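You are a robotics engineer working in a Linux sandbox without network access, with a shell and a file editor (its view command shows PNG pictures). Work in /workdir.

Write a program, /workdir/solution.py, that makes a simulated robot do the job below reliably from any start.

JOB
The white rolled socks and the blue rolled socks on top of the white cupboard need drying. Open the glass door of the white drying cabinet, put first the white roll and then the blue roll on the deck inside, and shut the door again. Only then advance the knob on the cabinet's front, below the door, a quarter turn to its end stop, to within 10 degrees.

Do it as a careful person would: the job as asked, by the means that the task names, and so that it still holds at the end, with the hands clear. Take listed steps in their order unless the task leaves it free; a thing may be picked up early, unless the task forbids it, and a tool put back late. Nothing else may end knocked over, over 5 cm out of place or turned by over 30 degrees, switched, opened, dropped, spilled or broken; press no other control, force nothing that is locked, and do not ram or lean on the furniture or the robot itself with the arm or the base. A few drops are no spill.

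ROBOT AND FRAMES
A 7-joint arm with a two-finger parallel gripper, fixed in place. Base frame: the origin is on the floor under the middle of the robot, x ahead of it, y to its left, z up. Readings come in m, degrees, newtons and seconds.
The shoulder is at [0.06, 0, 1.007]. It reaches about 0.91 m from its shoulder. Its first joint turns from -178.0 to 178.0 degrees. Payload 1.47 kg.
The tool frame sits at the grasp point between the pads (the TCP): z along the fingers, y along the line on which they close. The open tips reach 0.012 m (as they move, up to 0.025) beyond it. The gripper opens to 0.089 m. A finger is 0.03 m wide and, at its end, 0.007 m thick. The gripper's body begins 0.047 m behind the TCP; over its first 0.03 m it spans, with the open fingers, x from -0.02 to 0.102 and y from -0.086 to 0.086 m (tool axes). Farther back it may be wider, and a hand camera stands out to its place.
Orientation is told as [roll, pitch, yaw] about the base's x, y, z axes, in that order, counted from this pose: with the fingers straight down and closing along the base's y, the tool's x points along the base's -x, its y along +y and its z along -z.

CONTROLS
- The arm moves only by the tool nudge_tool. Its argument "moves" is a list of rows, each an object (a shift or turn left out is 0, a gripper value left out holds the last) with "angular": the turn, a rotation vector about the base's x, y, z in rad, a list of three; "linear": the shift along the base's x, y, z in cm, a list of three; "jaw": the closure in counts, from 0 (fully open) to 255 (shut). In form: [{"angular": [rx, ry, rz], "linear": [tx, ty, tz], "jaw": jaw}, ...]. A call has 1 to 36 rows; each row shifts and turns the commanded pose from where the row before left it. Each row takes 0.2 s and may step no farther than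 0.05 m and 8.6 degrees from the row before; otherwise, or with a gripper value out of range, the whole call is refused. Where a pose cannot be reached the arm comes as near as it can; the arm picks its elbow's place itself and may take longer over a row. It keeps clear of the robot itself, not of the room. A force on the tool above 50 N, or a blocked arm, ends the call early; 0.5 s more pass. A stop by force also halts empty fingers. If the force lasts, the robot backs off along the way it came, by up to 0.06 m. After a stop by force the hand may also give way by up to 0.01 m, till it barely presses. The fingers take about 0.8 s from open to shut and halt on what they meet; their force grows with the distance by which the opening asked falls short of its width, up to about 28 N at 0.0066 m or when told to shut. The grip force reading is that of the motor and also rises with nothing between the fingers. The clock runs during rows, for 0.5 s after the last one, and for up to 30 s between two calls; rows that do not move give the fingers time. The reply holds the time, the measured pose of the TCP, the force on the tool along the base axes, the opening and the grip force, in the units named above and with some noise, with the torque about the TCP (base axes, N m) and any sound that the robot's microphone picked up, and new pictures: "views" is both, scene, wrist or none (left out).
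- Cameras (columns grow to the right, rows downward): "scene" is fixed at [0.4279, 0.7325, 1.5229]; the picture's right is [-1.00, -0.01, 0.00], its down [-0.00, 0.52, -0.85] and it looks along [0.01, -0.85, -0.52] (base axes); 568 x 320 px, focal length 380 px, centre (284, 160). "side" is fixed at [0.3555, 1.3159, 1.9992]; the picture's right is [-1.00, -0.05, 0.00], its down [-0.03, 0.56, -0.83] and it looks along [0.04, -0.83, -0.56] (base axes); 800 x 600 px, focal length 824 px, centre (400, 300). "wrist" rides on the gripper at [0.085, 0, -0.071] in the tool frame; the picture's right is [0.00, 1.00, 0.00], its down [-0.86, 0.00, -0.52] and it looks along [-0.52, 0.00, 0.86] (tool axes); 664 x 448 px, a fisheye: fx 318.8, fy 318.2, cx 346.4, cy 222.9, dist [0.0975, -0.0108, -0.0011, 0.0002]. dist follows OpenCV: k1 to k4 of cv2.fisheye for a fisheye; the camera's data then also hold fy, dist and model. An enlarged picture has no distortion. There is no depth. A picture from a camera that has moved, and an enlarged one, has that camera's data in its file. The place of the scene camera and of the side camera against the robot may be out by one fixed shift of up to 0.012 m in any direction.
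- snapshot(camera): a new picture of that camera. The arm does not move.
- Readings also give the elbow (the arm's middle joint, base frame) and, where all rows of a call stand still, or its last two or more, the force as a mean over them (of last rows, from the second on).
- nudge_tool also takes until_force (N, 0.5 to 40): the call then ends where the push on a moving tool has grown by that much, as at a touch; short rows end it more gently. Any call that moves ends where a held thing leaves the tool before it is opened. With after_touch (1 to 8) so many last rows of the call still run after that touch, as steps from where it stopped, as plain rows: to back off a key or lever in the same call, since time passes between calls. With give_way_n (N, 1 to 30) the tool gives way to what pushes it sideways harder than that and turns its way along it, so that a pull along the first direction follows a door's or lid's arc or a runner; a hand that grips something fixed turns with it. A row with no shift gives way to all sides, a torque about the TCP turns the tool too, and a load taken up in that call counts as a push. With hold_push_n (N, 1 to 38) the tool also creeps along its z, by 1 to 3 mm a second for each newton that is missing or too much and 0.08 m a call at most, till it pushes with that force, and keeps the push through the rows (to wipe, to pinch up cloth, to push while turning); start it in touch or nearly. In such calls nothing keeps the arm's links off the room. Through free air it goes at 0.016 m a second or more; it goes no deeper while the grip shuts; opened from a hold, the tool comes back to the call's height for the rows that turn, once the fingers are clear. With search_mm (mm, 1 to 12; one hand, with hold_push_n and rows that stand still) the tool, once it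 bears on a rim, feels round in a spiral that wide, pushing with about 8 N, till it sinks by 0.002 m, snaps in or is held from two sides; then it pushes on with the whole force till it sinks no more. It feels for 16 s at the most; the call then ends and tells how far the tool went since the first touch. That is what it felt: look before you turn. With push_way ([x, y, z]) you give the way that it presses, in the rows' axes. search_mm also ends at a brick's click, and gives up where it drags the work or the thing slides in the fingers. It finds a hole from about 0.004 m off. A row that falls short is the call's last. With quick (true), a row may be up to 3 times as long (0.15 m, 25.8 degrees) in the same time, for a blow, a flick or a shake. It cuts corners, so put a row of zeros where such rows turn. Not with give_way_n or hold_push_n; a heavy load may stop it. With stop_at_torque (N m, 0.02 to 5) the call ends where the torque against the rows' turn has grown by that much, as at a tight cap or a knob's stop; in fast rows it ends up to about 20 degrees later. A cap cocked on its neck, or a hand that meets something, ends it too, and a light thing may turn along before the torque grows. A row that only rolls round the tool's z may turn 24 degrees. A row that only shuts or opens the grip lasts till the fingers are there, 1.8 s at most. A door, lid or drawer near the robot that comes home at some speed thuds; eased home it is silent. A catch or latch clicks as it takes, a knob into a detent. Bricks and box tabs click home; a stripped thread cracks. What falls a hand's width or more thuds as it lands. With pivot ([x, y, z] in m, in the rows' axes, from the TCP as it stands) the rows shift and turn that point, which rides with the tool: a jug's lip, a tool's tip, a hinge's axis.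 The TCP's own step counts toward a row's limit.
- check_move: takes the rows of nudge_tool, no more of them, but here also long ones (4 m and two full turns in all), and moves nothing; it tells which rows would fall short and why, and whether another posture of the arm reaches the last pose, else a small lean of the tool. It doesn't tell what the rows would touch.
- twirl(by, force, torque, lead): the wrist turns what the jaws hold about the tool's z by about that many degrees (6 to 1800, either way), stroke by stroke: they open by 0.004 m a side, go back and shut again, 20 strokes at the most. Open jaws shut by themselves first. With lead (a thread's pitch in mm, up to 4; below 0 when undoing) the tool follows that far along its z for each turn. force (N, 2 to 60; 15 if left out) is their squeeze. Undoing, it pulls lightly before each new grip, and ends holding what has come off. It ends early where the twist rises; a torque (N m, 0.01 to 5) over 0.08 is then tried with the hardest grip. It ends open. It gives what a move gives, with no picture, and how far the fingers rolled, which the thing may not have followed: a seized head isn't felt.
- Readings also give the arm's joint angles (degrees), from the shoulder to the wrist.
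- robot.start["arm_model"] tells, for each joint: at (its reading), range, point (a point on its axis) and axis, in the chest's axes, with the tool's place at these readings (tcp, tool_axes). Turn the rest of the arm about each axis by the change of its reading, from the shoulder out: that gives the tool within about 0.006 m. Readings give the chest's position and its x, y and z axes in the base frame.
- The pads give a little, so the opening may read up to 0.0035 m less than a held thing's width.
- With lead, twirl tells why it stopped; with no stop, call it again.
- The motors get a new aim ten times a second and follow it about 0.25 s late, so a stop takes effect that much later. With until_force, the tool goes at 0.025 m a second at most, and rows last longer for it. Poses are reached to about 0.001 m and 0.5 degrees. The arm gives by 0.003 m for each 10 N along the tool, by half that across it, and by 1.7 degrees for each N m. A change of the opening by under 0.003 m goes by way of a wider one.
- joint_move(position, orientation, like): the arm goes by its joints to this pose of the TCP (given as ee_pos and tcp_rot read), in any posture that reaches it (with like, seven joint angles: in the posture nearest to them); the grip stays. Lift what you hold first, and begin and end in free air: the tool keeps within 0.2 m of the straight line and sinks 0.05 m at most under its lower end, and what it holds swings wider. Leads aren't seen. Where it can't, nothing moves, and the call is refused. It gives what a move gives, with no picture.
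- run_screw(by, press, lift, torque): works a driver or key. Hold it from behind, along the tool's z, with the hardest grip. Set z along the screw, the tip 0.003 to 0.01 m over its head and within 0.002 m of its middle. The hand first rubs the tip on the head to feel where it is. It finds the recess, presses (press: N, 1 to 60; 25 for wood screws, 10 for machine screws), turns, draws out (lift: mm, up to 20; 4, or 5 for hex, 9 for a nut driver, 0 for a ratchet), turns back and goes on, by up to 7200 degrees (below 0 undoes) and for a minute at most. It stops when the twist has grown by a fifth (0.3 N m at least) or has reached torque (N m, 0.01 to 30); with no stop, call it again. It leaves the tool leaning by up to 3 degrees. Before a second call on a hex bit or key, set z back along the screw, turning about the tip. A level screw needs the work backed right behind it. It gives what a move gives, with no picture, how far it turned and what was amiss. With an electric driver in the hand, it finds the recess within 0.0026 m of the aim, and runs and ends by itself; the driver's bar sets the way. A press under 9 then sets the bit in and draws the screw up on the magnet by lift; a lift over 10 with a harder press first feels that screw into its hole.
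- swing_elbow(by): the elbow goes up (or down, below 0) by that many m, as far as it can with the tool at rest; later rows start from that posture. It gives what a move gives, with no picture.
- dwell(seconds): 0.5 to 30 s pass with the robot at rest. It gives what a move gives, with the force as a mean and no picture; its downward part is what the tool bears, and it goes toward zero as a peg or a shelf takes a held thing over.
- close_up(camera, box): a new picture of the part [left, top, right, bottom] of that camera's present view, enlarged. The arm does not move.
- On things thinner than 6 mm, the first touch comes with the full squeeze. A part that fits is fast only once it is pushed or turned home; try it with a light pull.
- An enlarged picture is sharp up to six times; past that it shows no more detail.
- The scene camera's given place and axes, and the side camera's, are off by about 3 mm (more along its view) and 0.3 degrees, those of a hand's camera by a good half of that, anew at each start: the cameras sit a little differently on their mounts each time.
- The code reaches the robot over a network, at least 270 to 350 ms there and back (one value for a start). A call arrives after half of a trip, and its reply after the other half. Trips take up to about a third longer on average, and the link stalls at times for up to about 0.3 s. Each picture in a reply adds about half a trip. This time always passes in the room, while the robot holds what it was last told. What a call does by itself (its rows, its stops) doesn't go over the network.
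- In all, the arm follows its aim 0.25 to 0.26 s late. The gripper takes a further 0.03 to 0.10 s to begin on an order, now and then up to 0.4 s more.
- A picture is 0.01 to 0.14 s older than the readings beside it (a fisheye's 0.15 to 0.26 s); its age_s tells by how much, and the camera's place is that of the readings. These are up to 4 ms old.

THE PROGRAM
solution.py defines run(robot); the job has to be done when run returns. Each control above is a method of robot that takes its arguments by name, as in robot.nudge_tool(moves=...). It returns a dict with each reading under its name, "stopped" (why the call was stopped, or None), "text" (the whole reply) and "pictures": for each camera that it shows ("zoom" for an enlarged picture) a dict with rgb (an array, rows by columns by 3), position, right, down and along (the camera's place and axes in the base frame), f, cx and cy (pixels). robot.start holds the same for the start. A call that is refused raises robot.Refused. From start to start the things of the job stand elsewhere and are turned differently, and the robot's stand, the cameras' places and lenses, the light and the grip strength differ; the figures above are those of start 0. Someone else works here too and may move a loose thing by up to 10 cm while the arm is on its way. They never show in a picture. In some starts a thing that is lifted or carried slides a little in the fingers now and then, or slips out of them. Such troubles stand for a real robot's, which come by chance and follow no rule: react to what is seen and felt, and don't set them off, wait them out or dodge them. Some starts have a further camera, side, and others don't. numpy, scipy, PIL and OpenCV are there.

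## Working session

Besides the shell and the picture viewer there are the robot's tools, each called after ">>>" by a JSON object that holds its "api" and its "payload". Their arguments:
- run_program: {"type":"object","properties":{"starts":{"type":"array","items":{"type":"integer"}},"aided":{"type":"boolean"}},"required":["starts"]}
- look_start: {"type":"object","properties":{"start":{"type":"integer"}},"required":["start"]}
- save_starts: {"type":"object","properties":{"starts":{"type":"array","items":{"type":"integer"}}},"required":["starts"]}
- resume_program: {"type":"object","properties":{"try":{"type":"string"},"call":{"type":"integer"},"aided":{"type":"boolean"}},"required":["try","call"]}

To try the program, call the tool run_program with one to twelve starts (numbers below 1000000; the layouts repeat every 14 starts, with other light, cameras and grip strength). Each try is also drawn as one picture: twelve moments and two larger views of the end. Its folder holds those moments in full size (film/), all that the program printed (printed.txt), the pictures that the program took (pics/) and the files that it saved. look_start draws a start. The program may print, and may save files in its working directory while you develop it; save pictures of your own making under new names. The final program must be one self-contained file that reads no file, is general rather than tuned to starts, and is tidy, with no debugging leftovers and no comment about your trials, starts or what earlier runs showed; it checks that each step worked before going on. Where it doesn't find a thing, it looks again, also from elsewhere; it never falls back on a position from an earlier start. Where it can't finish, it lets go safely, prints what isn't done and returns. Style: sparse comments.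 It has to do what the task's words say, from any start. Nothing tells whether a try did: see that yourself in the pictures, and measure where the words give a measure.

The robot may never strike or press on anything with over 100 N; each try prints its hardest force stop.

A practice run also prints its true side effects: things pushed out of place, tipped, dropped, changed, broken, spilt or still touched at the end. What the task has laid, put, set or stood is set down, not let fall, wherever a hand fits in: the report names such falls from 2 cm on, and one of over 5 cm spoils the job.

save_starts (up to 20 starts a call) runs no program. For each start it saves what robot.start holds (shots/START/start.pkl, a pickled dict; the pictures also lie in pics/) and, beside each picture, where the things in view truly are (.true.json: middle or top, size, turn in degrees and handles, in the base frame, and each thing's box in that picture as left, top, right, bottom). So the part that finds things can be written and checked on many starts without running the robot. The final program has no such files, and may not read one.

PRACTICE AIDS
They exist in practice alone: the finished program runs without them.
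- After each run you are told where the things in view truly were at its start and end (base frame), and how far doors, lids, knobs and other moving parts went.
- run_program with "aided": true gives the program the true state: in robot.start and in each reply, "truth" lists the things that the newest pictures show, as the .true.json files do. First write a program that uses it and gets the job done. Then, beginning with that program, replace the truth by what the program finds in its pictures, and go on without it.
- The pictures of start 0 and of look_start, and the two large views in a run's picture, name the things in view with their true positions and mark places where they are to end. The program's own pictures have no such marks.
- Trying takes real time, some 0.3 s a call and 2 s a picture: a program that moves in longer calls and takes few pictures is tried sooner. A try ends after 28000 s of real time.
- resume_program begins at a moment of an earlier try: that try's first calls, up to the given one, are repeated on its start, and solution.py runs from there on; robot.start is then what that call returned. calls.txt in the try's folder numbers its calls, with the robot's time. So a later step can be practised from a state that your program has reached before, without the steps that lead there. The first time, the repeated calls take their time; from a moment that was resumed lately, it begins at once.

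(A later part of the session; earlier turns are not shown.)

```bash
cd /workdir; cat > truth.py <<'E'
import pickle,json,glob,os,numpy as np
def load(i):
    s=pickle.load(open(f'/workdir/shots/{i}/start.pkl','rb'))
    seen={}
    for f in glob.glob(f'/workdir/shots/{i}/pics/*.true.json'):
        for t in json.load(open(f))['things']:
            seen[(t['name'],tuple(t.get('centre',t.get('top',[0]))))]=t
    return s,list(seen.values())
def cab(things):
    d=[t for t in things if t['name']=='shoe dryer door'][0]
    k=[t for t in things if t['name']=='shoe dryer knob'][0]
    return np.array(d['pivot'][:2]),np.arctan2(k['axis'][1],k['axis'][0])
def starts(): return sorted(int(x) for x in os.listdir('/workdir/shots'))
if __name__=='__main__':
  for i in sorted(starts(),key=lambda i:(i%14,i)):
    s,th=load(i); p,a=cab(th); R=np.array([[np.cos(a),np.sin(a)],[-np.sin(a),np.cos(a)]])
    out=f"{i:6d} L{i%14:2d} yaw {np.degrees(a):3.0f} sh {np.round(R@(np.array([.06,0])-p),3)} {'S' if 'side' in s['pictures'] else '-'} cam {np.round(s['pictures']['scene']['position'],2)}"
    for t in th:
        if t['name']=='rolled socks':
            c=np.array(t['centre']); out+=f" | {np.round(R@(c[:2]-p),3)} ax {(t['yaw']-np.degrees(a)+90)%180-90:4.0f} d {np.linalg.norm(c-[.06,0,1.007]):.3f}"
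    print(out)
E
python3 truth.py
```

```text
     0 L 0 yaw   0 sh [-0.534  0.2  ] S cam [0.43 0.73 1.52] | [0.009 0.328] ax   43 d 0.585 | [0.063 0.198] ax  -45 d 0.623
    14 L 0 yaw   0 sh [-0.534  0.2  ] S cam [0.33 0.56 1.73] | [0.009 0.328] ax   43 d 0.585 | [0.063 0.198] ax  -45 d 0.623
     1 L 1 yaw  45 sh [-0.752  0.158] S cam [0.03 0.7  1.76] | [0.063 0.243] ax   45 d 0.838 | [0.262 0.234] ax   -5 d 1.032
    15 L 1 yaw  45 sh [-0.752  0.158] S cam [0.17 0.73 1.83] | [0.063 0.243] ax   45 d 0.838 | [0.263 0.235] ax   -5 d 1.033
    29 L 1 yaw  45 sh [-0.752  0.158] S cam [-0.06  0.84  1.62] | [0.063 0.243] ax   45 d 0.838 | [0.263 0.235] ax   -5 d 1.033
    43 L 1 yaw  45 sh [-0.752  0.158] S cam [-0.06  0.81  1.57] | [0.063 0.243] ax   45 d 0.838 | [0.263 0.235] ax   -5 d 1.033
     2 L 2 yaw  45 sh [-0.552  0.157] S cam [-0.39  0.96  1.67] | [0.025 0.134] ax  -69 d 0.603 | [0.156 0.217] ax   85 d 0.732
    16 L 2 yaw  45 sh [-0.552  0.157] S cam [-0.18  0.64  1.59] | [0.025 0.134] ax  -69 d 0.603 | [0.156 0.217] ax   85 d 0.732
     3 L 3 yaw   0 sh [-0.584  0.2  ] S cam [0.45 0.68 1.56] | [0.013 0.301] ax   77 d 0.631 | [0.01  0.132] ax   82 d 0.624
    17 L 3 yaw   0 sh [-0.584  0.2  ] S cam [0.46 0.96 1.78] | [0.013 0.301] ax   77 d 0.631 | [0.01  0.132] ax   82 d 0.624
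     4 L 4 yaw  90 sh [-0.494  0.34 ] S cam [-0.24  0.47  1.65] | [0.007 0.1  ] ax   68 d 0.583 | [0.161 0.076] ax  -37 d 0.728
    18 L 4 yaw  90 sh [-0.494  0.34 ] S cam [ 0.5  -0.2   1.75] | [0.007 0.1  ] ax   68 d 0.583 | [0.161 0.076] ax  -37 d 0.728
123456 L 4 yaw  90 sh [-0.494  0.34 ] S cam [-0.33  0.46  1.52] | [0.007 0.1  ] ax   68 d 0.583 | [0.161 0.076] ax  -37 d 0.728
     5 L 5 yaw   0 sh [-0.534  0.2  ] S cam [0.49 0.9  1.79] | [0.103 0.067] ax   -1 d 0.674 | [0.019 0.236] ax   82 d 0.582
    19 L 5 yaw   0 sh [-0.534  0.2  ] S cam [0.57 0.42 1.8 ] | [0.103 0.067] ax   -1 d 0.674 | [0.019 0.236] ax   82 d 0.582
     6 L 6 yaw  45 sh [-0.702  0.207] S cam [-0.05  0.75  1.62] | [0.188 0.086] ax   50 d 0.916 | [-0.001  0.285] ax  -86 d 0.728
    20 L 6 yaw  45 sh [-0.702  0.207] S cam [ 0.27 -0.46  1.6 ] | [0.188 0.086] ax   50 d 0.916 | [-0.001  0.285] ax  -86 d 0.728
     7 L 7 yaw  90 sh [-0.444  0.29 ] S cam [-0.52  0.44  1.57] | [0.167 0.228] ax   -3 d 0.639 | [0.111 0.331] ax   80 d 0.584
    21 L 7 yaw  90 sh [-0.444  0.29 ] S cam [ 0.34 -0.6   1.97] | [0.167 0.228] ax   -3 d 0.639 | [0.111 0.331] ax   80 d 0.584
  1001 L 7 yaw  90 sh [-0.444  0.29 ] S cam [ 0.61 -0.21  1.8 ] | [0.167 0.228] ax   -3 d 0.639 | [0.111 0.331] ax   80 d 0.584
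 50001 L 7 yaw  90 sh [-0.444  0.29 ] S cam [ 0.47 -0.51  1.54] | [0.167 0.228] ax   -3 d 0.639 | [0.111 0.331] ax   80 d 0.584
999999 L 7 yaw  90 sh [-0.444  0.29 ] S cam [ 0.61 -0.84  2.27] | [0.167 0.228] ax   -3 d 0.639 | [0.111 0.331] ax   80 d 0.584
     8 L 8 yaw   0 sh [-0.584  0.25 ] S cam [0.57 0.56 1.63] | [0.155 0.109] ax  -19 d 0.773 | [0.035 0.238] ax   19 d 0.644
    22 L 8 yaw   0 sh [-0.584  0.25 ] S cam [0.25 0.69 1.93] | [0.155 0.109] ax  -19 d 0.773 | [0.035 0.238] ax   19 d 0.644
     9 L 9 yaw  45 sh [-0.702  0.207] S cam [0.24 0.8  1.77] | [0.059 0.219] ax   53 d 0.782 | [0.214 0.173] ax   -3 d 0.933
    23 L 9 yaw  45 sh [-0.702  0.207] S cam [0.03 0.79 1.63] | [0.059 0.219] ax   53 d 0.782 | [0.214 0.173] ax   -3 d 0.933
    10 L10 yaw  45 sh [-0.702  0.207] S cam [0.04 0.77 1.71] | [0.008 0.298] ax   60 d 0.738 | [0.211 0.192] ax   34 d 0.930
    24 L10 yaw  45 sh [-0.702  0.207] S cam [ 0.39 -0.36  1.78] | [0.008 0.298] ax   60 d 0.738 | [0.211 0.192] ax   34 d 0.930
    11 L11 yaw   0 sh [-0.534  0.25 ] S cam [0.53 0.58 1.68] | [0.035 0.341] ax    3 d 0.603 | [0.034 0.18 ] ax  -26 d 0.599
    25 L11 yaw   0 sh [-0.534  0.25 ] S cam [0.37 0.63 2.1 ] | [0.035 0.341] ax    3 d 0.603 | [0.034 0.18 ] ax  -26 d 0.599
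    12 L12 yaw  45 sh [-0.351  0.357] S cam [ 0.08 -0.54  1.77] | [0.082 0.255] ax  -34 d 0.479 | [0.155 0.059] ax    5 d 0.614
    26 L12 yaw  45 sh [-0.351  0.357] S cam [-0.2  -0.99  1.67] | [0.082 0.255] ax  -34 d 0.479 | [0.155 0.059] ax    5 d 0.614
    13 L13 yaw  45 sh [-0.701  0.208] S cam [ 0.42 -0.26  1.86] | [0.106 0.301] ax   77 d 0.832 | [0.217 0.155] ax   15 d 0.937
    27 L13 yaw  45 sh [-0.702  0.207] S cam [-0.33  0.84  1.84] | [0.105 0.301] ax   77 d 0.832 | [0.216 0.156] ax   16 d 0.937
```

View /workdir/m_side0.png

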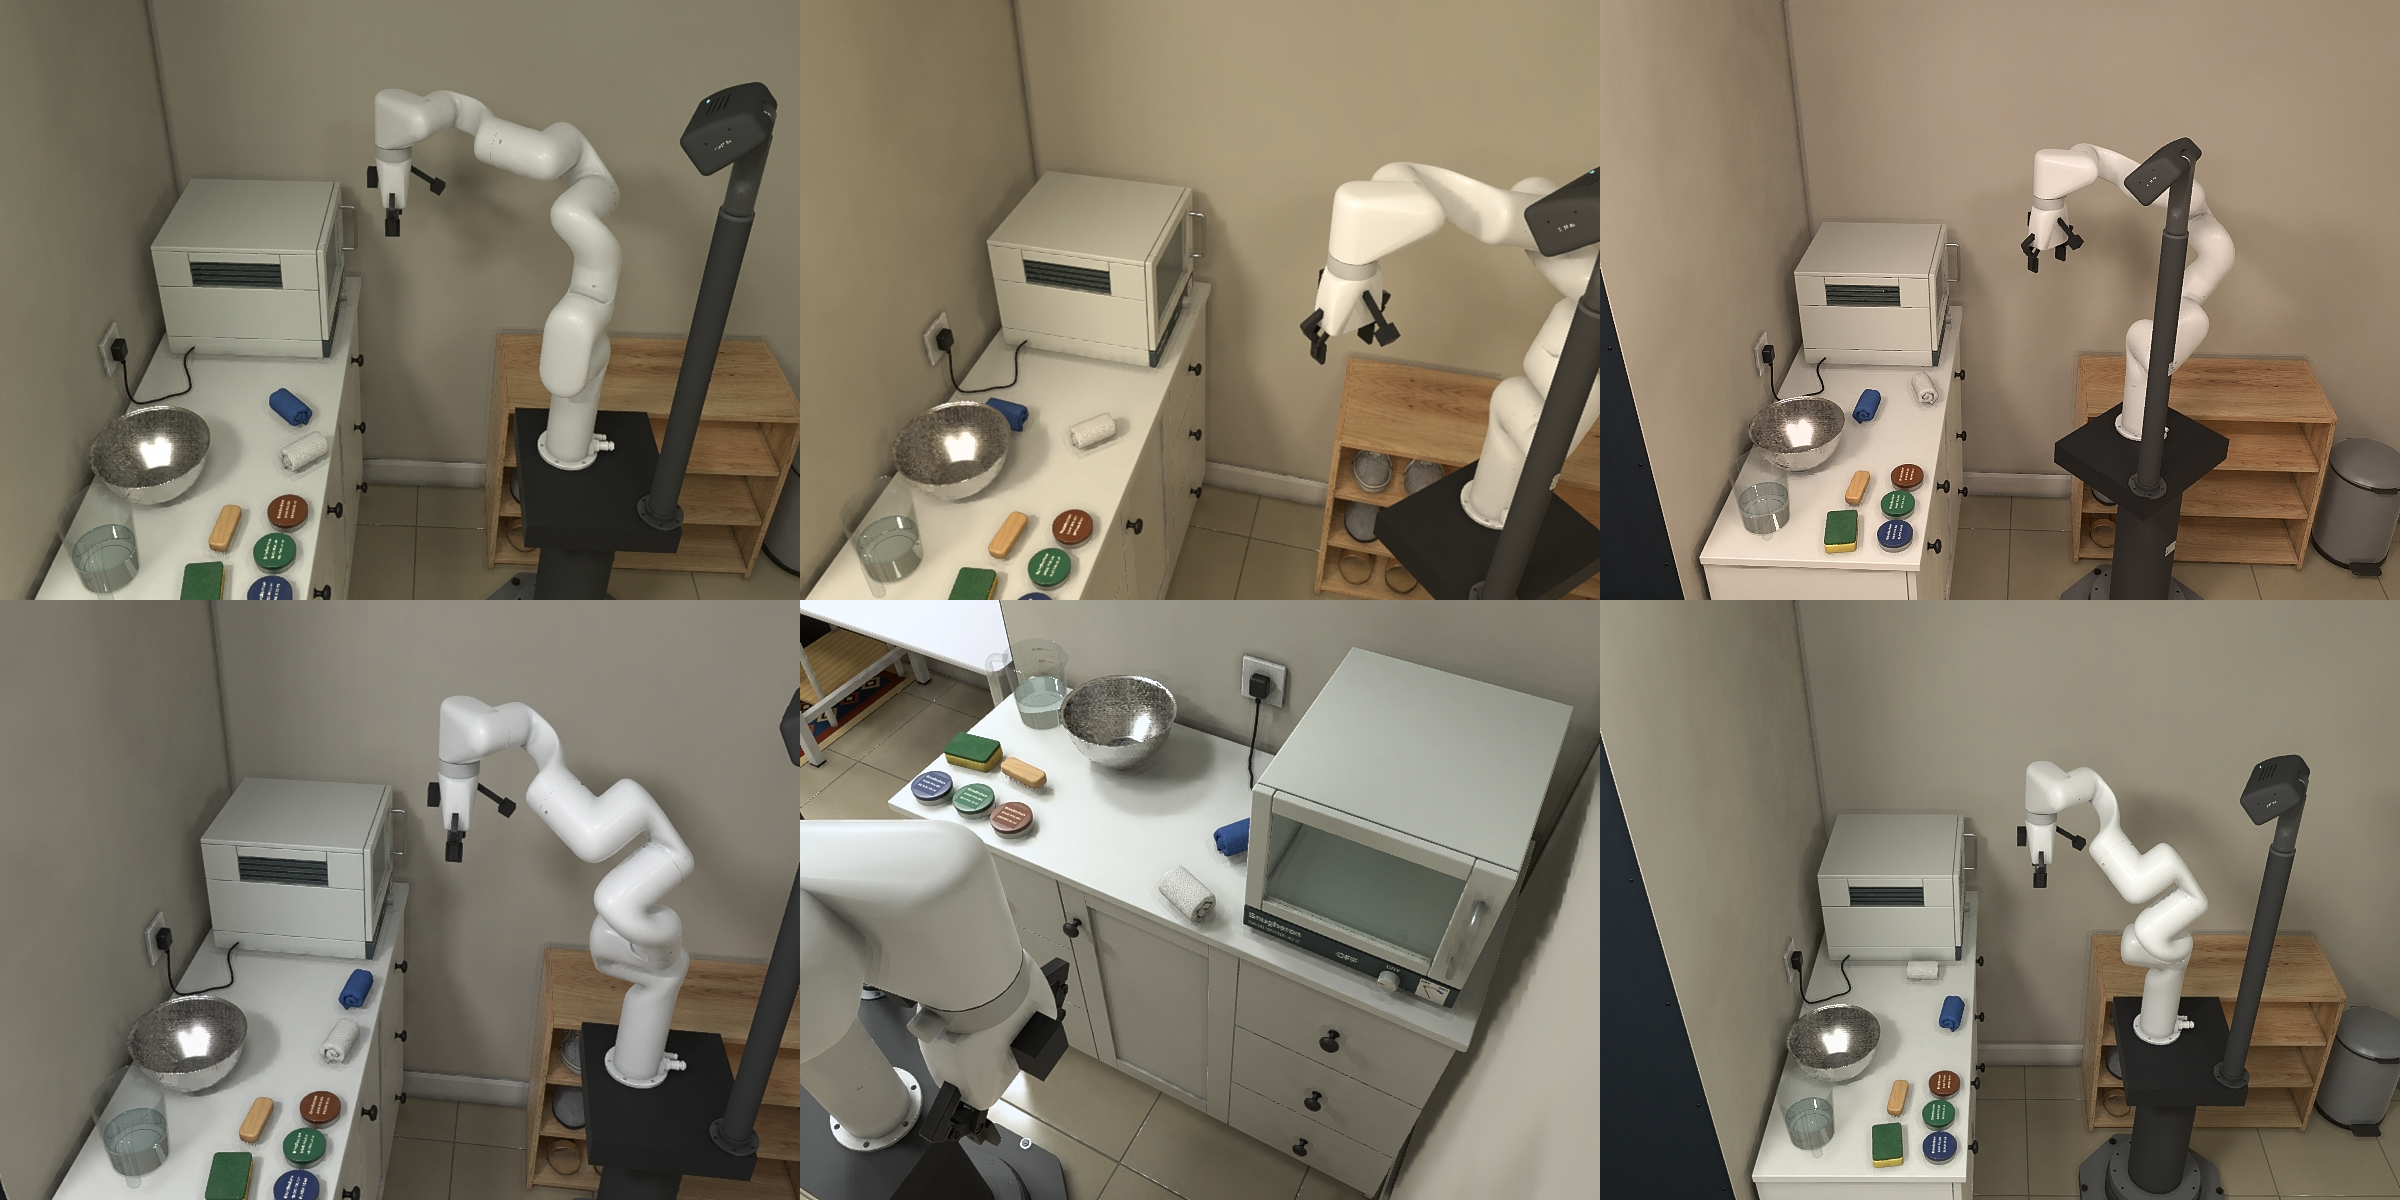

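```bash
mkdir -p /workdir/dev; cd /workdir; cat > dev/kin0.py <<'E'
import numpy as np, pickle
from scipy.spatial.transform import Rotation as Rot
R0=np.diag([-1.,1,-1])
def unit(v):
    v=np.asarray(v,float); return v/np.linalg.norm(v)
def rpy2R(r): return Rot.from_euler('xyz',r,degrees=True).as_matrix()@R0
def R2rpy(R):
    import warnings
    with warnings.catch_warnings():
        warnings.simplefilter('ignore')
        return Rot.from_matrix(R@R0).as_euler('xyz',degrees=True)
class Arm:
    def __init__(s,start):
        m=start['arm_model']; c=np.array([0,0,round(start['chest position'][2],3)])
        s.at=np.radians(m['at']); s.lim=np.radians(m['range'])
        s.pt=np.array(m['point'])+c; s.ax=np.array([unit(a) for a in m['axis']])
        s.tcp=np.array(m['tcp'])+c; s.Rt=Rot.from_matrix(np.array(m['tool_axes']).T).as_matrix()
    def fk(s,q):
        R=np.eye(3); t=np.zeros(3); P=[];A=[]
        for i in range(7):
            P.append(R@s.pt[i]+t); A.append(R@s.ax[i])
            Ri=Rot.from_rotvec(s.ax[i]*(q[i]-s.at[i])).as_matrix()
            t=t+R@(s.pt[i]-Ri@s.pt[i]); R=R@Ri
        return R@s.tcp+t,R@s.Rt,np.array(P),np.array(A)
    def ik(s,p,R,q,n=200):
        q=q.copy()
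        for _ in range(n):
            t,Rc,P,A=s.fk(q)
            e=np.r_[p-t,0.3*Rot.from_matrix(R@Rc.T).as_rotvec()]
            if np.linalg.norm(e)<1e-5: return q
            J=np.r_[np.cross(A,t-P).T,0.3*A.T]
            d=J.T@np.linalg.solve(J@J.T+1e-4*np.eye(6),e)
            d*=min(1,0.15/abs(d).max())
            q=np.clip(q+d,s.lim[:,0],s.lim[:,1])
        return None
def toolR(az,down,roll=0):
    az,down=np.radians(az),np.radians(down)
    z=np.array([np.cos(az)*np.cos(down),np.sin(az)*np.cos(down),-np.sin(down)])
    y=np.array([np.sin(az),-np.cos(az),0]); x=np.cross(y,z)
    return np.c_[x,y,z]@Rot.from_rotvec([0,0,np.radians(roll)]).as_matrix()
E
python3 - <<'E'
import sys; sys.path.insert(0,'/workdir/dev')
from kin0 import *
np.set_printoptions(precision=4,suppress=True)
for i in (0,1,4):
    a=Arm(pickle.load(open(f'/workdir/shots/{i}/start.pkl','rb')))
    t,R,P,A=a.fk(np.zeros(7)); print(t,R,P,A,sep='\n')
a=Arm(pickle.load(open(f'/workdir/shots/0/start.pkl','rb')))
for p,az,dn in (([.38,-.25,1.15],-10,10),([.45,-.37,1.05],0,5),([.50,-.443,.87],0,10)):
    q=a.ik(np.array(p),toolR(az,dn),np.radians([-40,-20,0,60,0,0,0])); print(np.degrees(q) if q is not None else None)
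E
```

```text
[-0.0411  0.      1.8894]
[[-1.      0.0001 -0.0002]
 [-0.0001 -1.      0.    ]
 [-0.0002  0.      1.    ]]
[[ 0.06    0.      1.007 ]
 [ 0.06    0.      1.007 ]
 [ 0.06   -0.      1.3   ]
 [ 0.1125  0.      1.3   ]
 [ 0.0349 -0.      1.6426]
 [ 0.0349 -0.      1.6426]
 [-0.041   0.      1.7396]]
[[ 0.      0.      1.    ]
 [-0.0001  1.      0.    ]
 [-0.0001 -0.      1.    ]
 [ 0.      1.     -0.    ]
 [-0.0001 -0.      1.    ]
 [-0.0001  1.     -0.0001]
 [-0.0002  0.      1.    ]]
[-0.0412  0.      1.8894]
[[-1.      0.     -0.0001]
 [-0.     -1.     -0.0001]
 [-0.0001 -0.0001  1.    ]]
[[ 0.06    0.      1.007 ]
 [ 0.06    0.      1.007 ]
 [ 0.06    0.      1.3   ]
 [ 0.1125 -0.      1.3   ]
 [ 0.0349  0.      1.6425]
 [ 0.0349  0.      1.6425]
 [-0.0412 -0.      1.7396]]
[[ 0.      0.      1.    ]
 [-0.0001  1.      0.    ]
 [-0.0001  0.      1.    ]
 [-0.0001  1.      0.    ]
 [-0.0001 -0.0001  1.    ]
 [-0.0001  1.      0.0001]
 [-0.0001 -0.0001  1.    ]]
[-0.041  -0.      1.8895]
[[-1.      0.0003  0.0001]
 [-0.0003 -1.     -0.    ]
 [ 0.0001 -0.      1.    ]]
[[ 0.06    0.      1.007 ]
 [ 0.06    0.      1.007 ]
 [ 0.06    0.      1.3   ]
 [ 0.1125  0.      1.3   ]
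 [ 0.035   0.      1.6426]
 [ 0.035   0.      1.6426]
 [-0.0411 -0.      1.7397]]
[[ 0.      0.      1.    ]
 [-0.0001  1.      0.    ]
 [ 0.     -0.      1.    ]
 [-0.0001  1.      0.    ]
 [ 0.0001 -0.      1.    ]
 [-0.0003  1.      0.    ]
 [ 0.0001 -0.      1.    ]]
[  3.3084 -67.9514 -50.2309 164.4459 -12.5595  -2.0348 -33.9153]
[ 37.6492 -84.8319 -88.4578 139.941  -35.3827   3.1853 -50.2959]
[  51.5726 -105.1524 -102.2342  116.7006  -53.2164   11.2812  -56.9679]
```

```bash
cd /workdir; cat dev/kin0.py > solution.py; cat >> solution.py <<'E'

def best_ik(a,p,R,rng=np.random.default_rng(0)):
    best=None
    for k in range(40):
        q=a.ik(np.array(p),R,np.radians([np.degrees(np.arctan2(p[1],p[0])),0,0,90,0,30,0])+rng.normal(0,.5,7),80)
        if q is None: continue
        c=-a.fk(q)[2][3][2]+0.02*np.sum(q[[2,4,6]]**2)
        if best is None or c<best[0]: best=(c,q)
    return best[1]
def jm(robot,a,q):
    t,R,_,_=a.fk(q)
    try:
        r=robot.joint_move(position=list(t),orientation=list(R2rpy(R)),like=list(np.degrees(q)))
        print('JM want',np.degrees(q).round(1),t.round(4)); print(r['text'])
        return r
    except robot.Refused as e: print('refused',np.degrees(q).round(1),e)
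def save(name,r):
    pickle.dump(r,open(name+'.pkl','wb'))
def run(robot):
    a=Arm(robot.start)
    print(robot.start.get('truth'))
    q=np.radians(robot.start['joint angles']); q[6]=np.radians(-30); jm(robot,a,q)
    r=robot.nudge_tool(moves=[{}]*5); print(r['text'])
    for i,(p,az,dn) in enumerate((([.38,-.25,1.15],-20,30),([.42,-.37,1.02],-15,10),([.50,-.443,.87],0,15))):
        q=best_ik(a,p,toolR(az,dn)); jm(robot,a,q)
        r=robot.nudge_tool(moves=[{}]*10); print(r['text'])
        r=robot.nudge_tool(moves=[{'linear':[-1,0,0]}]*3+[{'linear':[1,0,0]}]*3,views='both'); print(r['text']); save(f'v{i}',r)
        r=robot.snapshot(camera='side'); print(r['text']); save(f's{i}',r)
    r=robot.close_up(camera='wrist',box=[246,120,446,300]); print(r['text']); save('z0',r)
    print({k:v for k,v in r['pictures']['zoom'].items() if k!='rgb'},r['pictures']['zoom']['rgb'].shape)
    r=robot.close_up(camera='side',box=[310,200,470,360]); save('z1',r)
    for j in (50,100,150,200,255,0):
        r=robot.nudge_tool(moves=[{'jaw':j}]); print(j,r['gripper_width'],r['grip_force'],r['time'])
    print(robot.check_move(moves=[{'linear':[50,0,0]}]))
E
```

```text
(no output)
```

>>> {"api": "run_program", "payload": {"starts": [0], "aided": true}}

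```text
start 0: the program ran to its end; ended at 42 s after 23 calls; force stops 0; side effects: none; picture: runs/003_start0/film.png
truly, at the start (base frame, m): shoe dryer door middle [0.601, -0.382, 0.985], turned to 0.0 degrees (shut 0.0, open 110.0); rolled socks middle [0.603, 0.128, 0.83], turned 43.0 degrees; rolled socks middle [0.657, -0.002, 0.83], turned -45.0 degrees; shoe dryer knob middle [0.586, -0.443, 0.829], turned to 0.0 degrees (shut 0.0, open 90.0); shoe drying cabinet middle [0.782, -0.37, 0.951], turned -90.0 degrees
truly, at the end (base frame, m): shoe dryer door middle [0.601, -0.382, 0.985], turned to 0.0 degrees (shut 0.0, open 110.0); rolled socks middle [0.603, 0.128, 0.83], turned 43.0 degrees; shoe dryer top [0.778, -0.37, 0.864], turned -90.0 degrees; rolled socks middle [0.657, -0.002, 0.83], turned -45.0 degrees; shoe dryer knob middle [0.586, -0.443, 0.829], turned to 0.0 degrees (shut 0.0, open 90.0); dampness needle middle [0.592, -0.498, 0.833], turned to -0.0 degrees (shut 0.0, open 64.0); shoe drying cabinet middle [0.782, -0.37, 0.951], turned -90.0 degrees; top right shoe care cupboard drawer middle [0.717, -0.39, 0.63], slid to 0.0 (shut 0.0, open 0.348)
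truly, parts that move: shoe dryer door turns from 0 (shut) to 110 (open) degrees: 0 at the start, 0 to 0 on the way, 0 at the end; shoe dryer knob turns from 0 (shut) to 90 (open) degrees: 0 at the start, 0 to 0 on the way, 0 at the end; top right shoe care cupboard drawer slides from 0 (shut) to 348 (open) mm: 0 at the start, 0 to 0 on the way, 0 at the end; dampness needle turns from 0 (shut) to 64 (open) degrees: -0 at the start, -0 to -0 on the way, -0 at the end
[0.4999, -0.4428, 0.8697]
tcp_rot: [0.1, 75.2, -179.8]
force: [0.1, 0.7, -0.5]
torque: [-0.03, -0.01, -0.03]
gripper_width: 0.0886
grip_force: 0.0
joint angles: [-61.4, 57.5, -10.1, 91.5, -74.2, -72.5, 33.7]
elbow: [0.1814, -0.2424, 1.123]
joints allow a turn about the tool's z of: [140.0, -220.0]
chest position: [0.0, 0.0001, 1.0069]
chest axes: [[1.0, 0.0, 0.0], [0.0, 1.0, 0.0], [0.0, 0.0, 1.0]]
taken
3.16 times; it has an f, cx and cy of its own
{'position': array([ 0.4533, -0.4424,  0.9705]), 'right': array([ 6.e-04, -1.e+00,  3.e-04]), 'down': array([-7.189e-01, -6.000e-04, -6.952e-01]), 'along': array([ 6.952e-01,  2.000e-04, -7.189e-01]), 'f': 1006.9, 'cx': 333.2, 'cy': 376.2, 'age_s': 0.182} (664, 664, 3)
50 0.072 0.1 33.8
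100 0.0539 0.1 35.2
150 0.0365 0.0 36.5
200 0.0189 0.1 37.9
255 0.0 22.5 39.2
0 0.0887 0.1 41.0
{'stopped': None, 'text': 'would fall short: row 1 (row 1: the arm is stretched; short by 0.313 m and 0.0 degrees; no clear posture reaches the last pose from here)', 'would fall short': 'row 1 (row 1: the arm is stretched; short by 0.313 m and 0.0 degrees; no clear posture reaches the last pose from here)', 'truth': [{'name': 'shoe dryer door', 'centre': [0.601, -0.382, 0.985], 'handles': [[0.558, -0.515, 0.985]], 'moves': 'turns', 'axis': [0.0, 0.0, -1.0], 'pivot': [0.594, -0.2, 0.98], 'now': 0.0, 'shut_open': [0.0, 110.0]}, {'name': 'rolled socks', 'centre': [0.603, 0.128, 0.83], 'size': [0.085, 0.07, 0.059], 'yaw': 43.0, 'tilt': 0, 'foot_top_z': [0.8, 0.859]}, {'name': 'shoe dryer', 'top': [0.778, -0.37, 0.864], 'size': [0.3, 0.316], 'yaw': -90.0}, {'name': 'rolled socks', 'centre': [0.657, -0.002, 0.83], 'size': [0.085, 0.07, 0.059], 'yaw': -45.0, 'tilt': 0, 'foot_top_z': [0.8, 0.859]}, {'name': 'shoe dryer knob', 'centre': [0.586, -0.443, 0.829], 'handles': [[0.585, -0.443, 0.829]], 'moves': 'turns', 'axis': [1.0, 0.0, 0.0], 'pivot': [0.594, -0.443, 0.829], 'now': 0.0, 'shut_open': [0.0, 90.0]}, {'name': 'dampness needle', 'centre': [0.592, -0.498, 0.833], 'moves': 'turns', 'axis': [1.0, 0.0, 0.0], 'pivot': [0.592, -0.505, 0.822], 'now': -0.0, 'shut_open': [0.0, 64.0]}, {'name': 'shoe drying cabinet', 'centre': [0.782, -0.37, 0.951], 'size': [0.34, 0.376, 0.302], 'yaw': -90.0, 'tilt': 0, 'foot_top_z': [0.8, 1.102]}, {'name': 'top right shoe care cupboard drawer', 'centre': [0.717, -0.39, 0.63], 'handles': [[0.543, -0.39, 0.66]], 'moves': 'slides', 'axis': [-1.0, 0.0, 0.0], 'now': 0.0, 'shut_open': [0.0, 0.348]}], 'pictures': {}}
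```

```bash
cd /workdir; ls runs/003_start0 runs/003_start0/*/ ; cat runs/003_start0/calls.txt | cut -c1-200; grep -v -E "^(chest|grip|torque|force)" runs/003_start0/printed.txt | cut -c1-200 | head -90
```

```text
runs/003_start0:
calls.txt
film
film.png
pics
printed.txt
s0.pkl
s1.pkl
s2.pkl
solution.py
v0.pkl
v1.pkl
v2.pkl
z0.pkl
z1.pkl

runs/003_start0/film/:
00_0s.png
01_6s.png
02_12s.png
03_12s.png
04_14s.png
05_20s.png
06_22s.png
07_28s.png
08_30s.png
09_30s.png
10_36s.png
11_42s.png

runs/003_start0/pics/:
000_scene.json
000_scene.png
000_side.json
000_side.png
000_wrist.json
000_wrist.png
007_scene.json
007_scene.png
007_wrist.json
007_wrist.png
008_side.json
008_side.png
012_scene.json
012_scene.png
012_wrist.json
012_wrist.png
013_side.json
013_side.png
017_scene.json
017_scene.png
017_wrist.json
017_wrist.png
018_side.json
018_side.png
019_zoom.json
019_zoom.png
020_zoom.json
020_zoom.png
1 4.4 s joint_move
2 6.2 s nudge_tool
3 8.8 s joint_move
4 11.7 s nudge_tool
5 13.7 s nudge_tool
6 14.4 s snapshot
7 17.5 s joint_move
8 20.4 s nudge_tool
9 22.4 s nudge_tool
10 23.2 s snapshot
11 25.5 s joint_move
12 28.4 s nudge_tool
13 30.4 s nudge_tool
14 31.1 s snapshot
15 31.7 s close_up
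16 32.2 s close_up
17 33.8 s nudge_tool
18 35.2 s nudge_tool
19 36.5 s nudge_tool
20 37.9 s nudge_tool
21 39.2 s nudge_tool
22 41.0 s nudge_tool
23 41.3 s check_move
[{'name': 'shoe dryer door', 'centre': [0.601, -0.382, 0.985], 'handles': [[0.558, -0.515, 0.985]], 'moves': 'turns', 'axis': [0.0, 0.0, -1.0], 'pivot': [0.594, -0.2, 0.98], 'now': 0.0, 'shut_open': [
JM want [-30.7  -0.9  -2.4  87.3   0.   93.6 -30. ] [ 0.446  -0.2518  1.1529]
time: 4.4
ee_pos: [0.4459, -0.2518, 1.153]
tcp_rot: [0.0, -0.1, 177.0]
joint angles: [-27.9, -0.8, -5.1, 87.1, -0.2, 93.8, -30.1]
elbow: [0.1007, -0.0276, 1.301]
time: 6.2
ee_pos: [0.4459, -0.2518, 1.153]
tcp_rot: [0.0, -0.1, 177.0]
mean force: [0.04, 0.02, 0.01]
joint angles: [-27.9, -0.8, -5.1, 87.1, -0.2, 93.8, -30.0]
elbow: [0.1007, -0.0276, 1.301]
joints allow a turn about the tool's z of: [200.0, -140.0]
JM want [-24.3 -51.9 -15.5 155.   17.8  19.1 -34.5] [ 0.38 -0.25  1.15]
time: 8.8
ee_pos: [0.3796, -0.2495, 1.1495]
tcp_rot: [-0.1, 59.8, 159.9]
joint angles: [-24.4, -52.0, -15.5, 155.0, 17.4, 19.3, -34.1]
elbow: [-0.1282, 0.0714, 1.227]
time: 11.7
ee_pos: [0.38, -0.2496, 1.1498]
tcp_rot: [-0.1, 59.9, 159.8]
mean force: [-0.22, 0.04, 0.08]
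joint angles: [-24.3, -51.9, -15.6, 155.0, 17.4, 19.2, -34.1]
elbow: [-0.1264, 0.0693, 1.227]
joints allow a turn about the tool's z of: [140.0, -200.0]
time: 13.7
ee_pos: [0.3802, -0.2504, 1.1503]
tcp_rot: [-0.2, 59.9, 159.8]
joint angles: [-24.1, -51.8, -15.7, 154.9, 17.2, 19.2, -33.9]
elbow: [-0.1313, 0.0673, 1.2292]
joints allow a turn about the tool's z of: [140.0, -200.0]
taken
JM want [-63.7  17.   -9.  138.2 -63.1 -69.7  23.7] [ 0.42 -0.37  1.02]
time: 17.5
ee_pos: [0.42, -0.3698, 1.0199]
tcp_rot: [0.3, 79.9, 165.4]
joint angles: [-61.7, 17.2, -11.1, 138.1, -63.1, -70.1, 24.1]
elbow: [0.117, -0.1234, 1.2726]
time: 20.4
ee_pos: [0.4202, -0.37, 1.02]
tcp_rot: [0.6, 79.9, 165.7]
mean force: [-0.14, -0.12, 0.07]
joint angles: [-61.7, 17.2, -11.2, 138.0, -63.1, -70.1, 24.1]
elbow: [0.117, -0.1234, 1.2726]
joints allow a turn about the tool's z of: [150.0, -200.0]
time: 22.4
ee_pos: [0.4199, -0.3695, 1.0204]
tcp_rot: [0.6, 79.9, 165.8]
joint angles: [-61.6, 17.1, -11.3, 138.0, -63.2, -70.2, 24.2]
elbow: [0.117, -0.1234, 1.2726]
joints allow a turn about the tool's z of: [150.0, -200.0]
taken
JM want [-60.8  57.4 -10.9  91.6 -73.8 -72.7  34. ] [ 0.5   -0.443  0.87 ]
time: 25.5
ee_pos: [0.4998, -0.4435, 0.8697]
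tcp_rot: [0.2, 75.2, -179.8]
joint angles: [-61.4, 57.6, -10.2, 91.3, -74.2, -72.6, 33.7]
elbow: [0.1844, -0.2434, 1.1199]
time: 28.4
ee_pos: [0.4997, -0.4431, 0.8701]
tcp_rot: [0.1, 75.2, -179.9]
mean force: [-0.18, -0.05, 0.13]
joint angles: [-61.3, 57.4, -10.2, 91.6, -74.1, -72.5, 33.7]
elbow: [0.1855, -0.245, 1.1184]
joints allow a turn about the tool's z of: [140.0, -220.0]
time: 30.4
ee_pos: [0.4999, -0.4428, 0.8697]
tcp_rot: [0.1, 75.2, -179.8]
joint angles: [-61.4, 57.5, -10.1, 91.5, -74.2, -72.5, 33.7]
elbow: [0.1814, -0.2424, 1.123]
joints allow a turn about the tool's z of: [140.0, -220.0]
taken
3.16 times; it has an f, cx and cy of its own
{'position': array([ 0.4533, -0.4424,  0.9705]), 'right': array([ 6.e-04, -1.e+00,  3.e-04]), 'down': array([-7.189e-01, -6.000e-04, -6.952e-01]), 'along': array([ 6.952e-01,  2.000e-04, -7.189e-01]),
50 0.072 0.1 33.8
100 0.0539 0.1 35.2
150 0.0365 0.0 36.5
200 0.0189 0.1 37.9
255 0.0 22.5 39.2
0 0.0887 0.1 41.0
{'stopped': None, 'text': 'would fall short: row 1 (row 1: the arm is stretched; short by 0.313 m and 0.0 degrees; no clear posture reaches the last pose from here)', 'would fall short': 'row 1 (row 1
```

View /workdir/runs/003_start0/film.png

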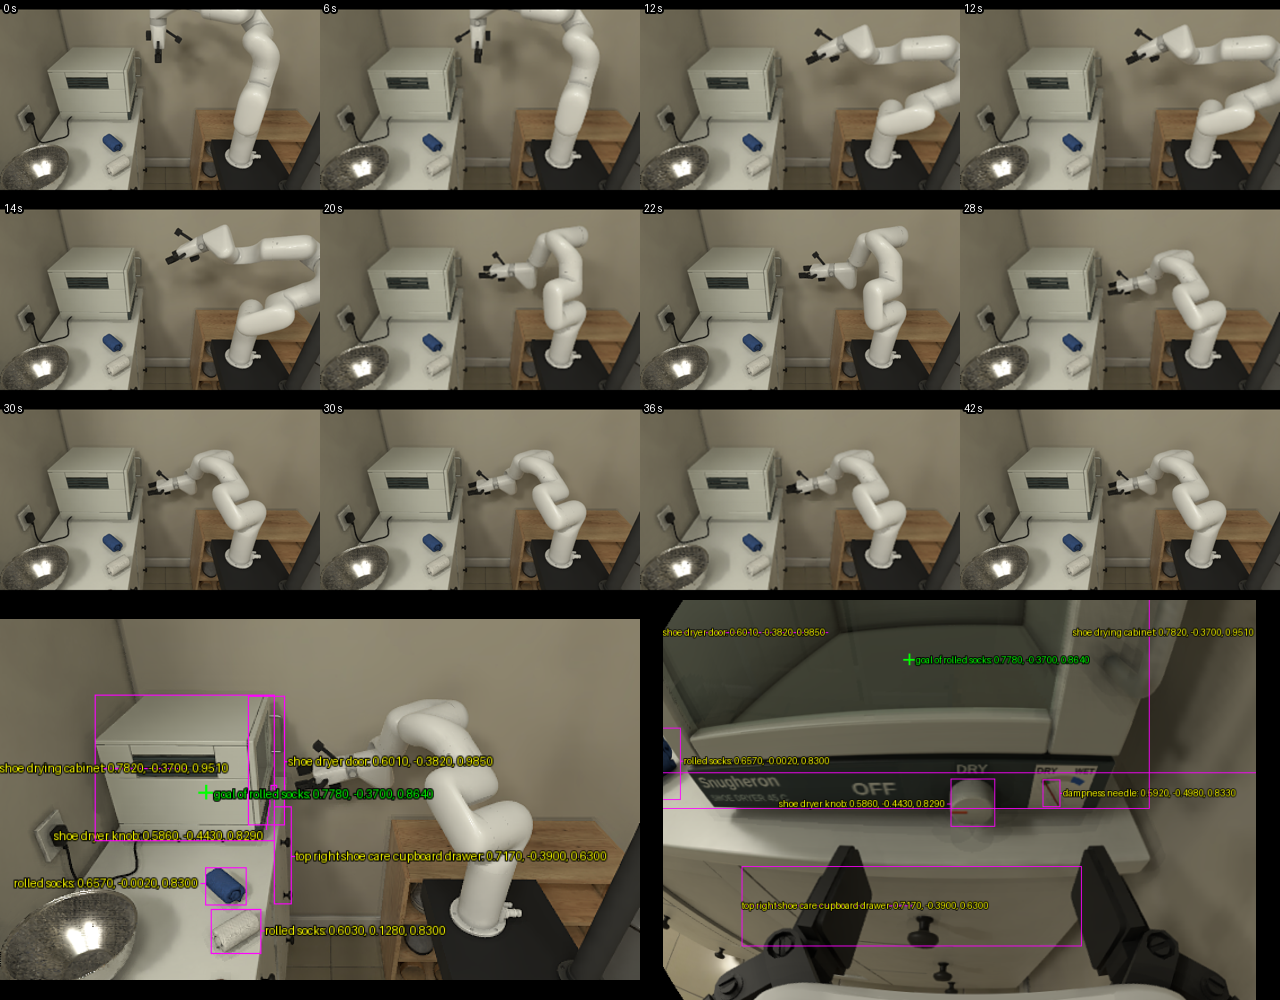

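```bash
cd /workdir/runs/003_start0/pics; python3 -c "
from PIL import Image
n=['007_wrist','012_wrist','017_wrist','019_zoom','020_zoom']
M=Image.new('RGB',(664*3,448+664))
for i,k in enumerate(n):
    im=Image.open(k+'.png'); print(im.size); M.paste(im,((i%3)*664,(i//3)*448))
M.save('/workdir/t.png')"
```

```text
(664, 448)
(664, 448)
(664, 448)
(664, 664)
(800, 600)
```

View /workdir/t.png

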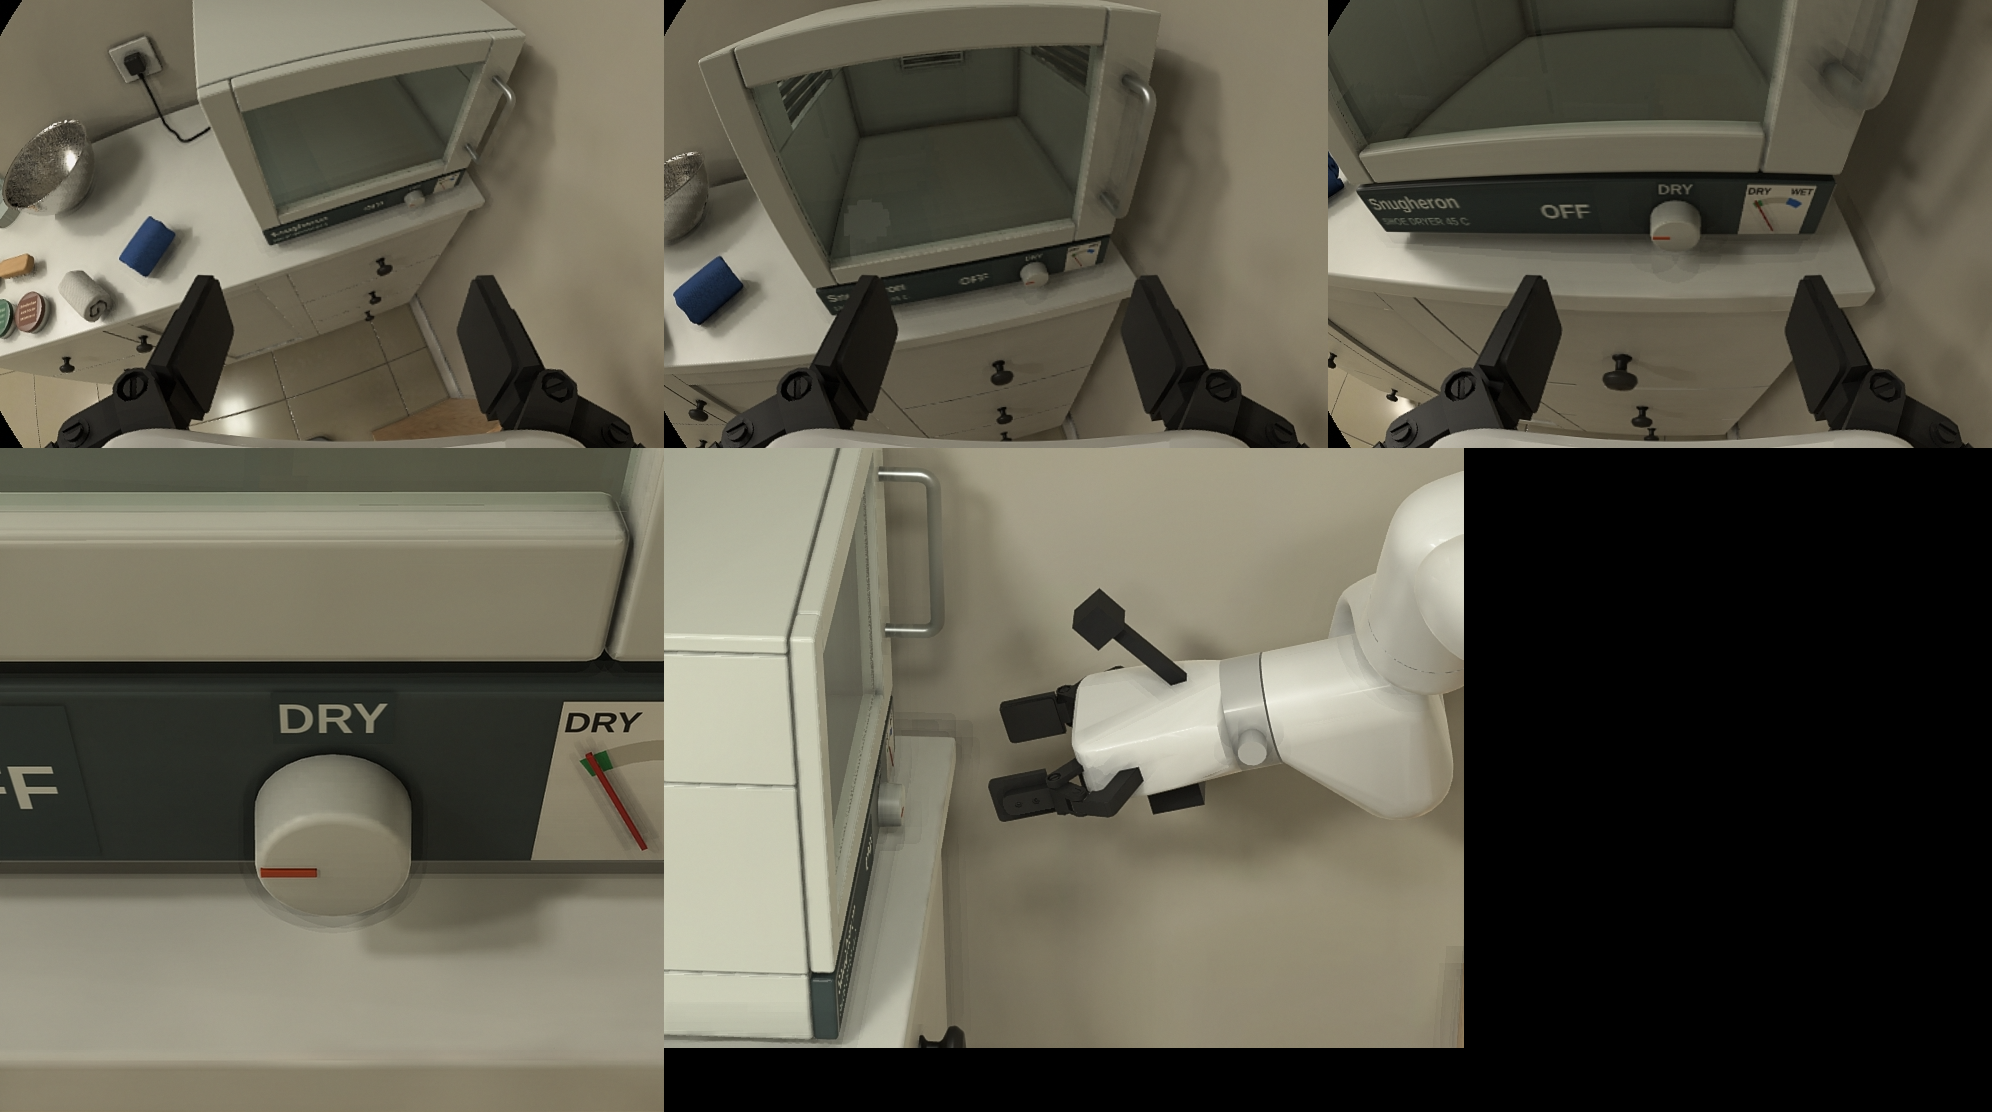

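```bash
cd /workdir; cat > dev/cam0.py <<'E'
import numpy as np, cv2, pickle, json
from PIL import Image
def loadpic(path):
    d=json.load(open(path+'.json')); d={k:(np.array(v) if isinstance(v,list) else v) for k,v in d.items()}
    d['rgb']=np.array(Image.open(path+'.png').convert('RGB')); return d
def project(c,P):
    d=(np.asarray(P,float)-c['position'])@np.array([c['right'],c['down'],c['along']]).T
    x,y,z=d[...,0],d[...,1],d[...,2]
    if c.get('model')=='fisheye':
        r=np.hypot(x,y)+1e-12; t=np.arctan2(r,z); k=c['dist']; t2=t*t
        s=t*(1+t2*(k[0]+t2*(k[1]+t2*(k[2]+t2*k[3]))))/r
        return np.stack([c['cx']+c['f']*x*s,c['cy']+c['fy']*y*s],-1)
    z=np.maximum(z,1e-6)
    return np.stack([c['cx']+c['f']*x/z,c['cy']+c['f']*y/z],-1)
def rectify(c,o,ex,ey,xr,yr,res,grid=0.02):
    xs=np.arange(xr[0],xr[1],res*np.sign(xr[1]-xr[0])); ys=np.arange(yr[0],yr[1],res*np.sign(yr[1]-yr[0]))
    P=np.array(o)+xs[None,:,None]*np.array(ex)+ys[:,None,None]*np.array(ey)
    uv=(project(c,P)-0.5).astype(np.float32)
    im=cv2.remap(c['rgb'],uv[...,0],uv[...,1],cv2.INTER_CUBIC)
    if grid:
        for g in np.arange(-2,2,grid):
            i=(g-xs[0])/(xs[1]-xs[0]); j=(g-ys[0])/(ys[1]-ys[0])
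            if 0<=i<len(xs):
                i=int(round(i)); im[::6,min(i,len(xs)-1)]=(255,255,0); cv2.putText(im,f'{g*100:.0f}',(i+1,10),0,.35,(255,0,255),1)
            if 0<=j<len(ys):
                j=int(round(j)); im[min(j,len(ys)-1),::6]=(255,255,0); cv2.putText(im,f'{g*100:.0f}',(0,j-1),0,.35,(255,0,255),1)
    return im
def show(ims,name='/workdir/t.png',cols=None):
    cols=cols or len(ims); h=max(i.shape[0] for i in ims); w=max(i.shape[1] for i in ims)
    M=np.zeros((h*((len(ims)+cols-1)//cols),w*cols,3),np.uint8)
    for k,im in enumerate(ims):
        if im.ndim==2: im=np.dstack([im]*3)
        M[(k//cols)*h:(k//cols)*h+im.shape[0],(k%cols)*w:(k%cols)*w+im.shape[1]]=im
    Image.fromarray(M).save(name)
E
cd dev; python3 - <<'E'
from cam0 import *
r='/workdir/runs/003_start0/pics/'
ims=[rectify(loadpic(r+k),[.594,-.2,0],[0,1,0],[0,0,1],(.03,-.38),(1.12,.78),.0005) for k in ('007_wrist','012_wrist','017_wrist','019_zoom')]
show(ims,cols=2)
E
```

```text
(no output)
```

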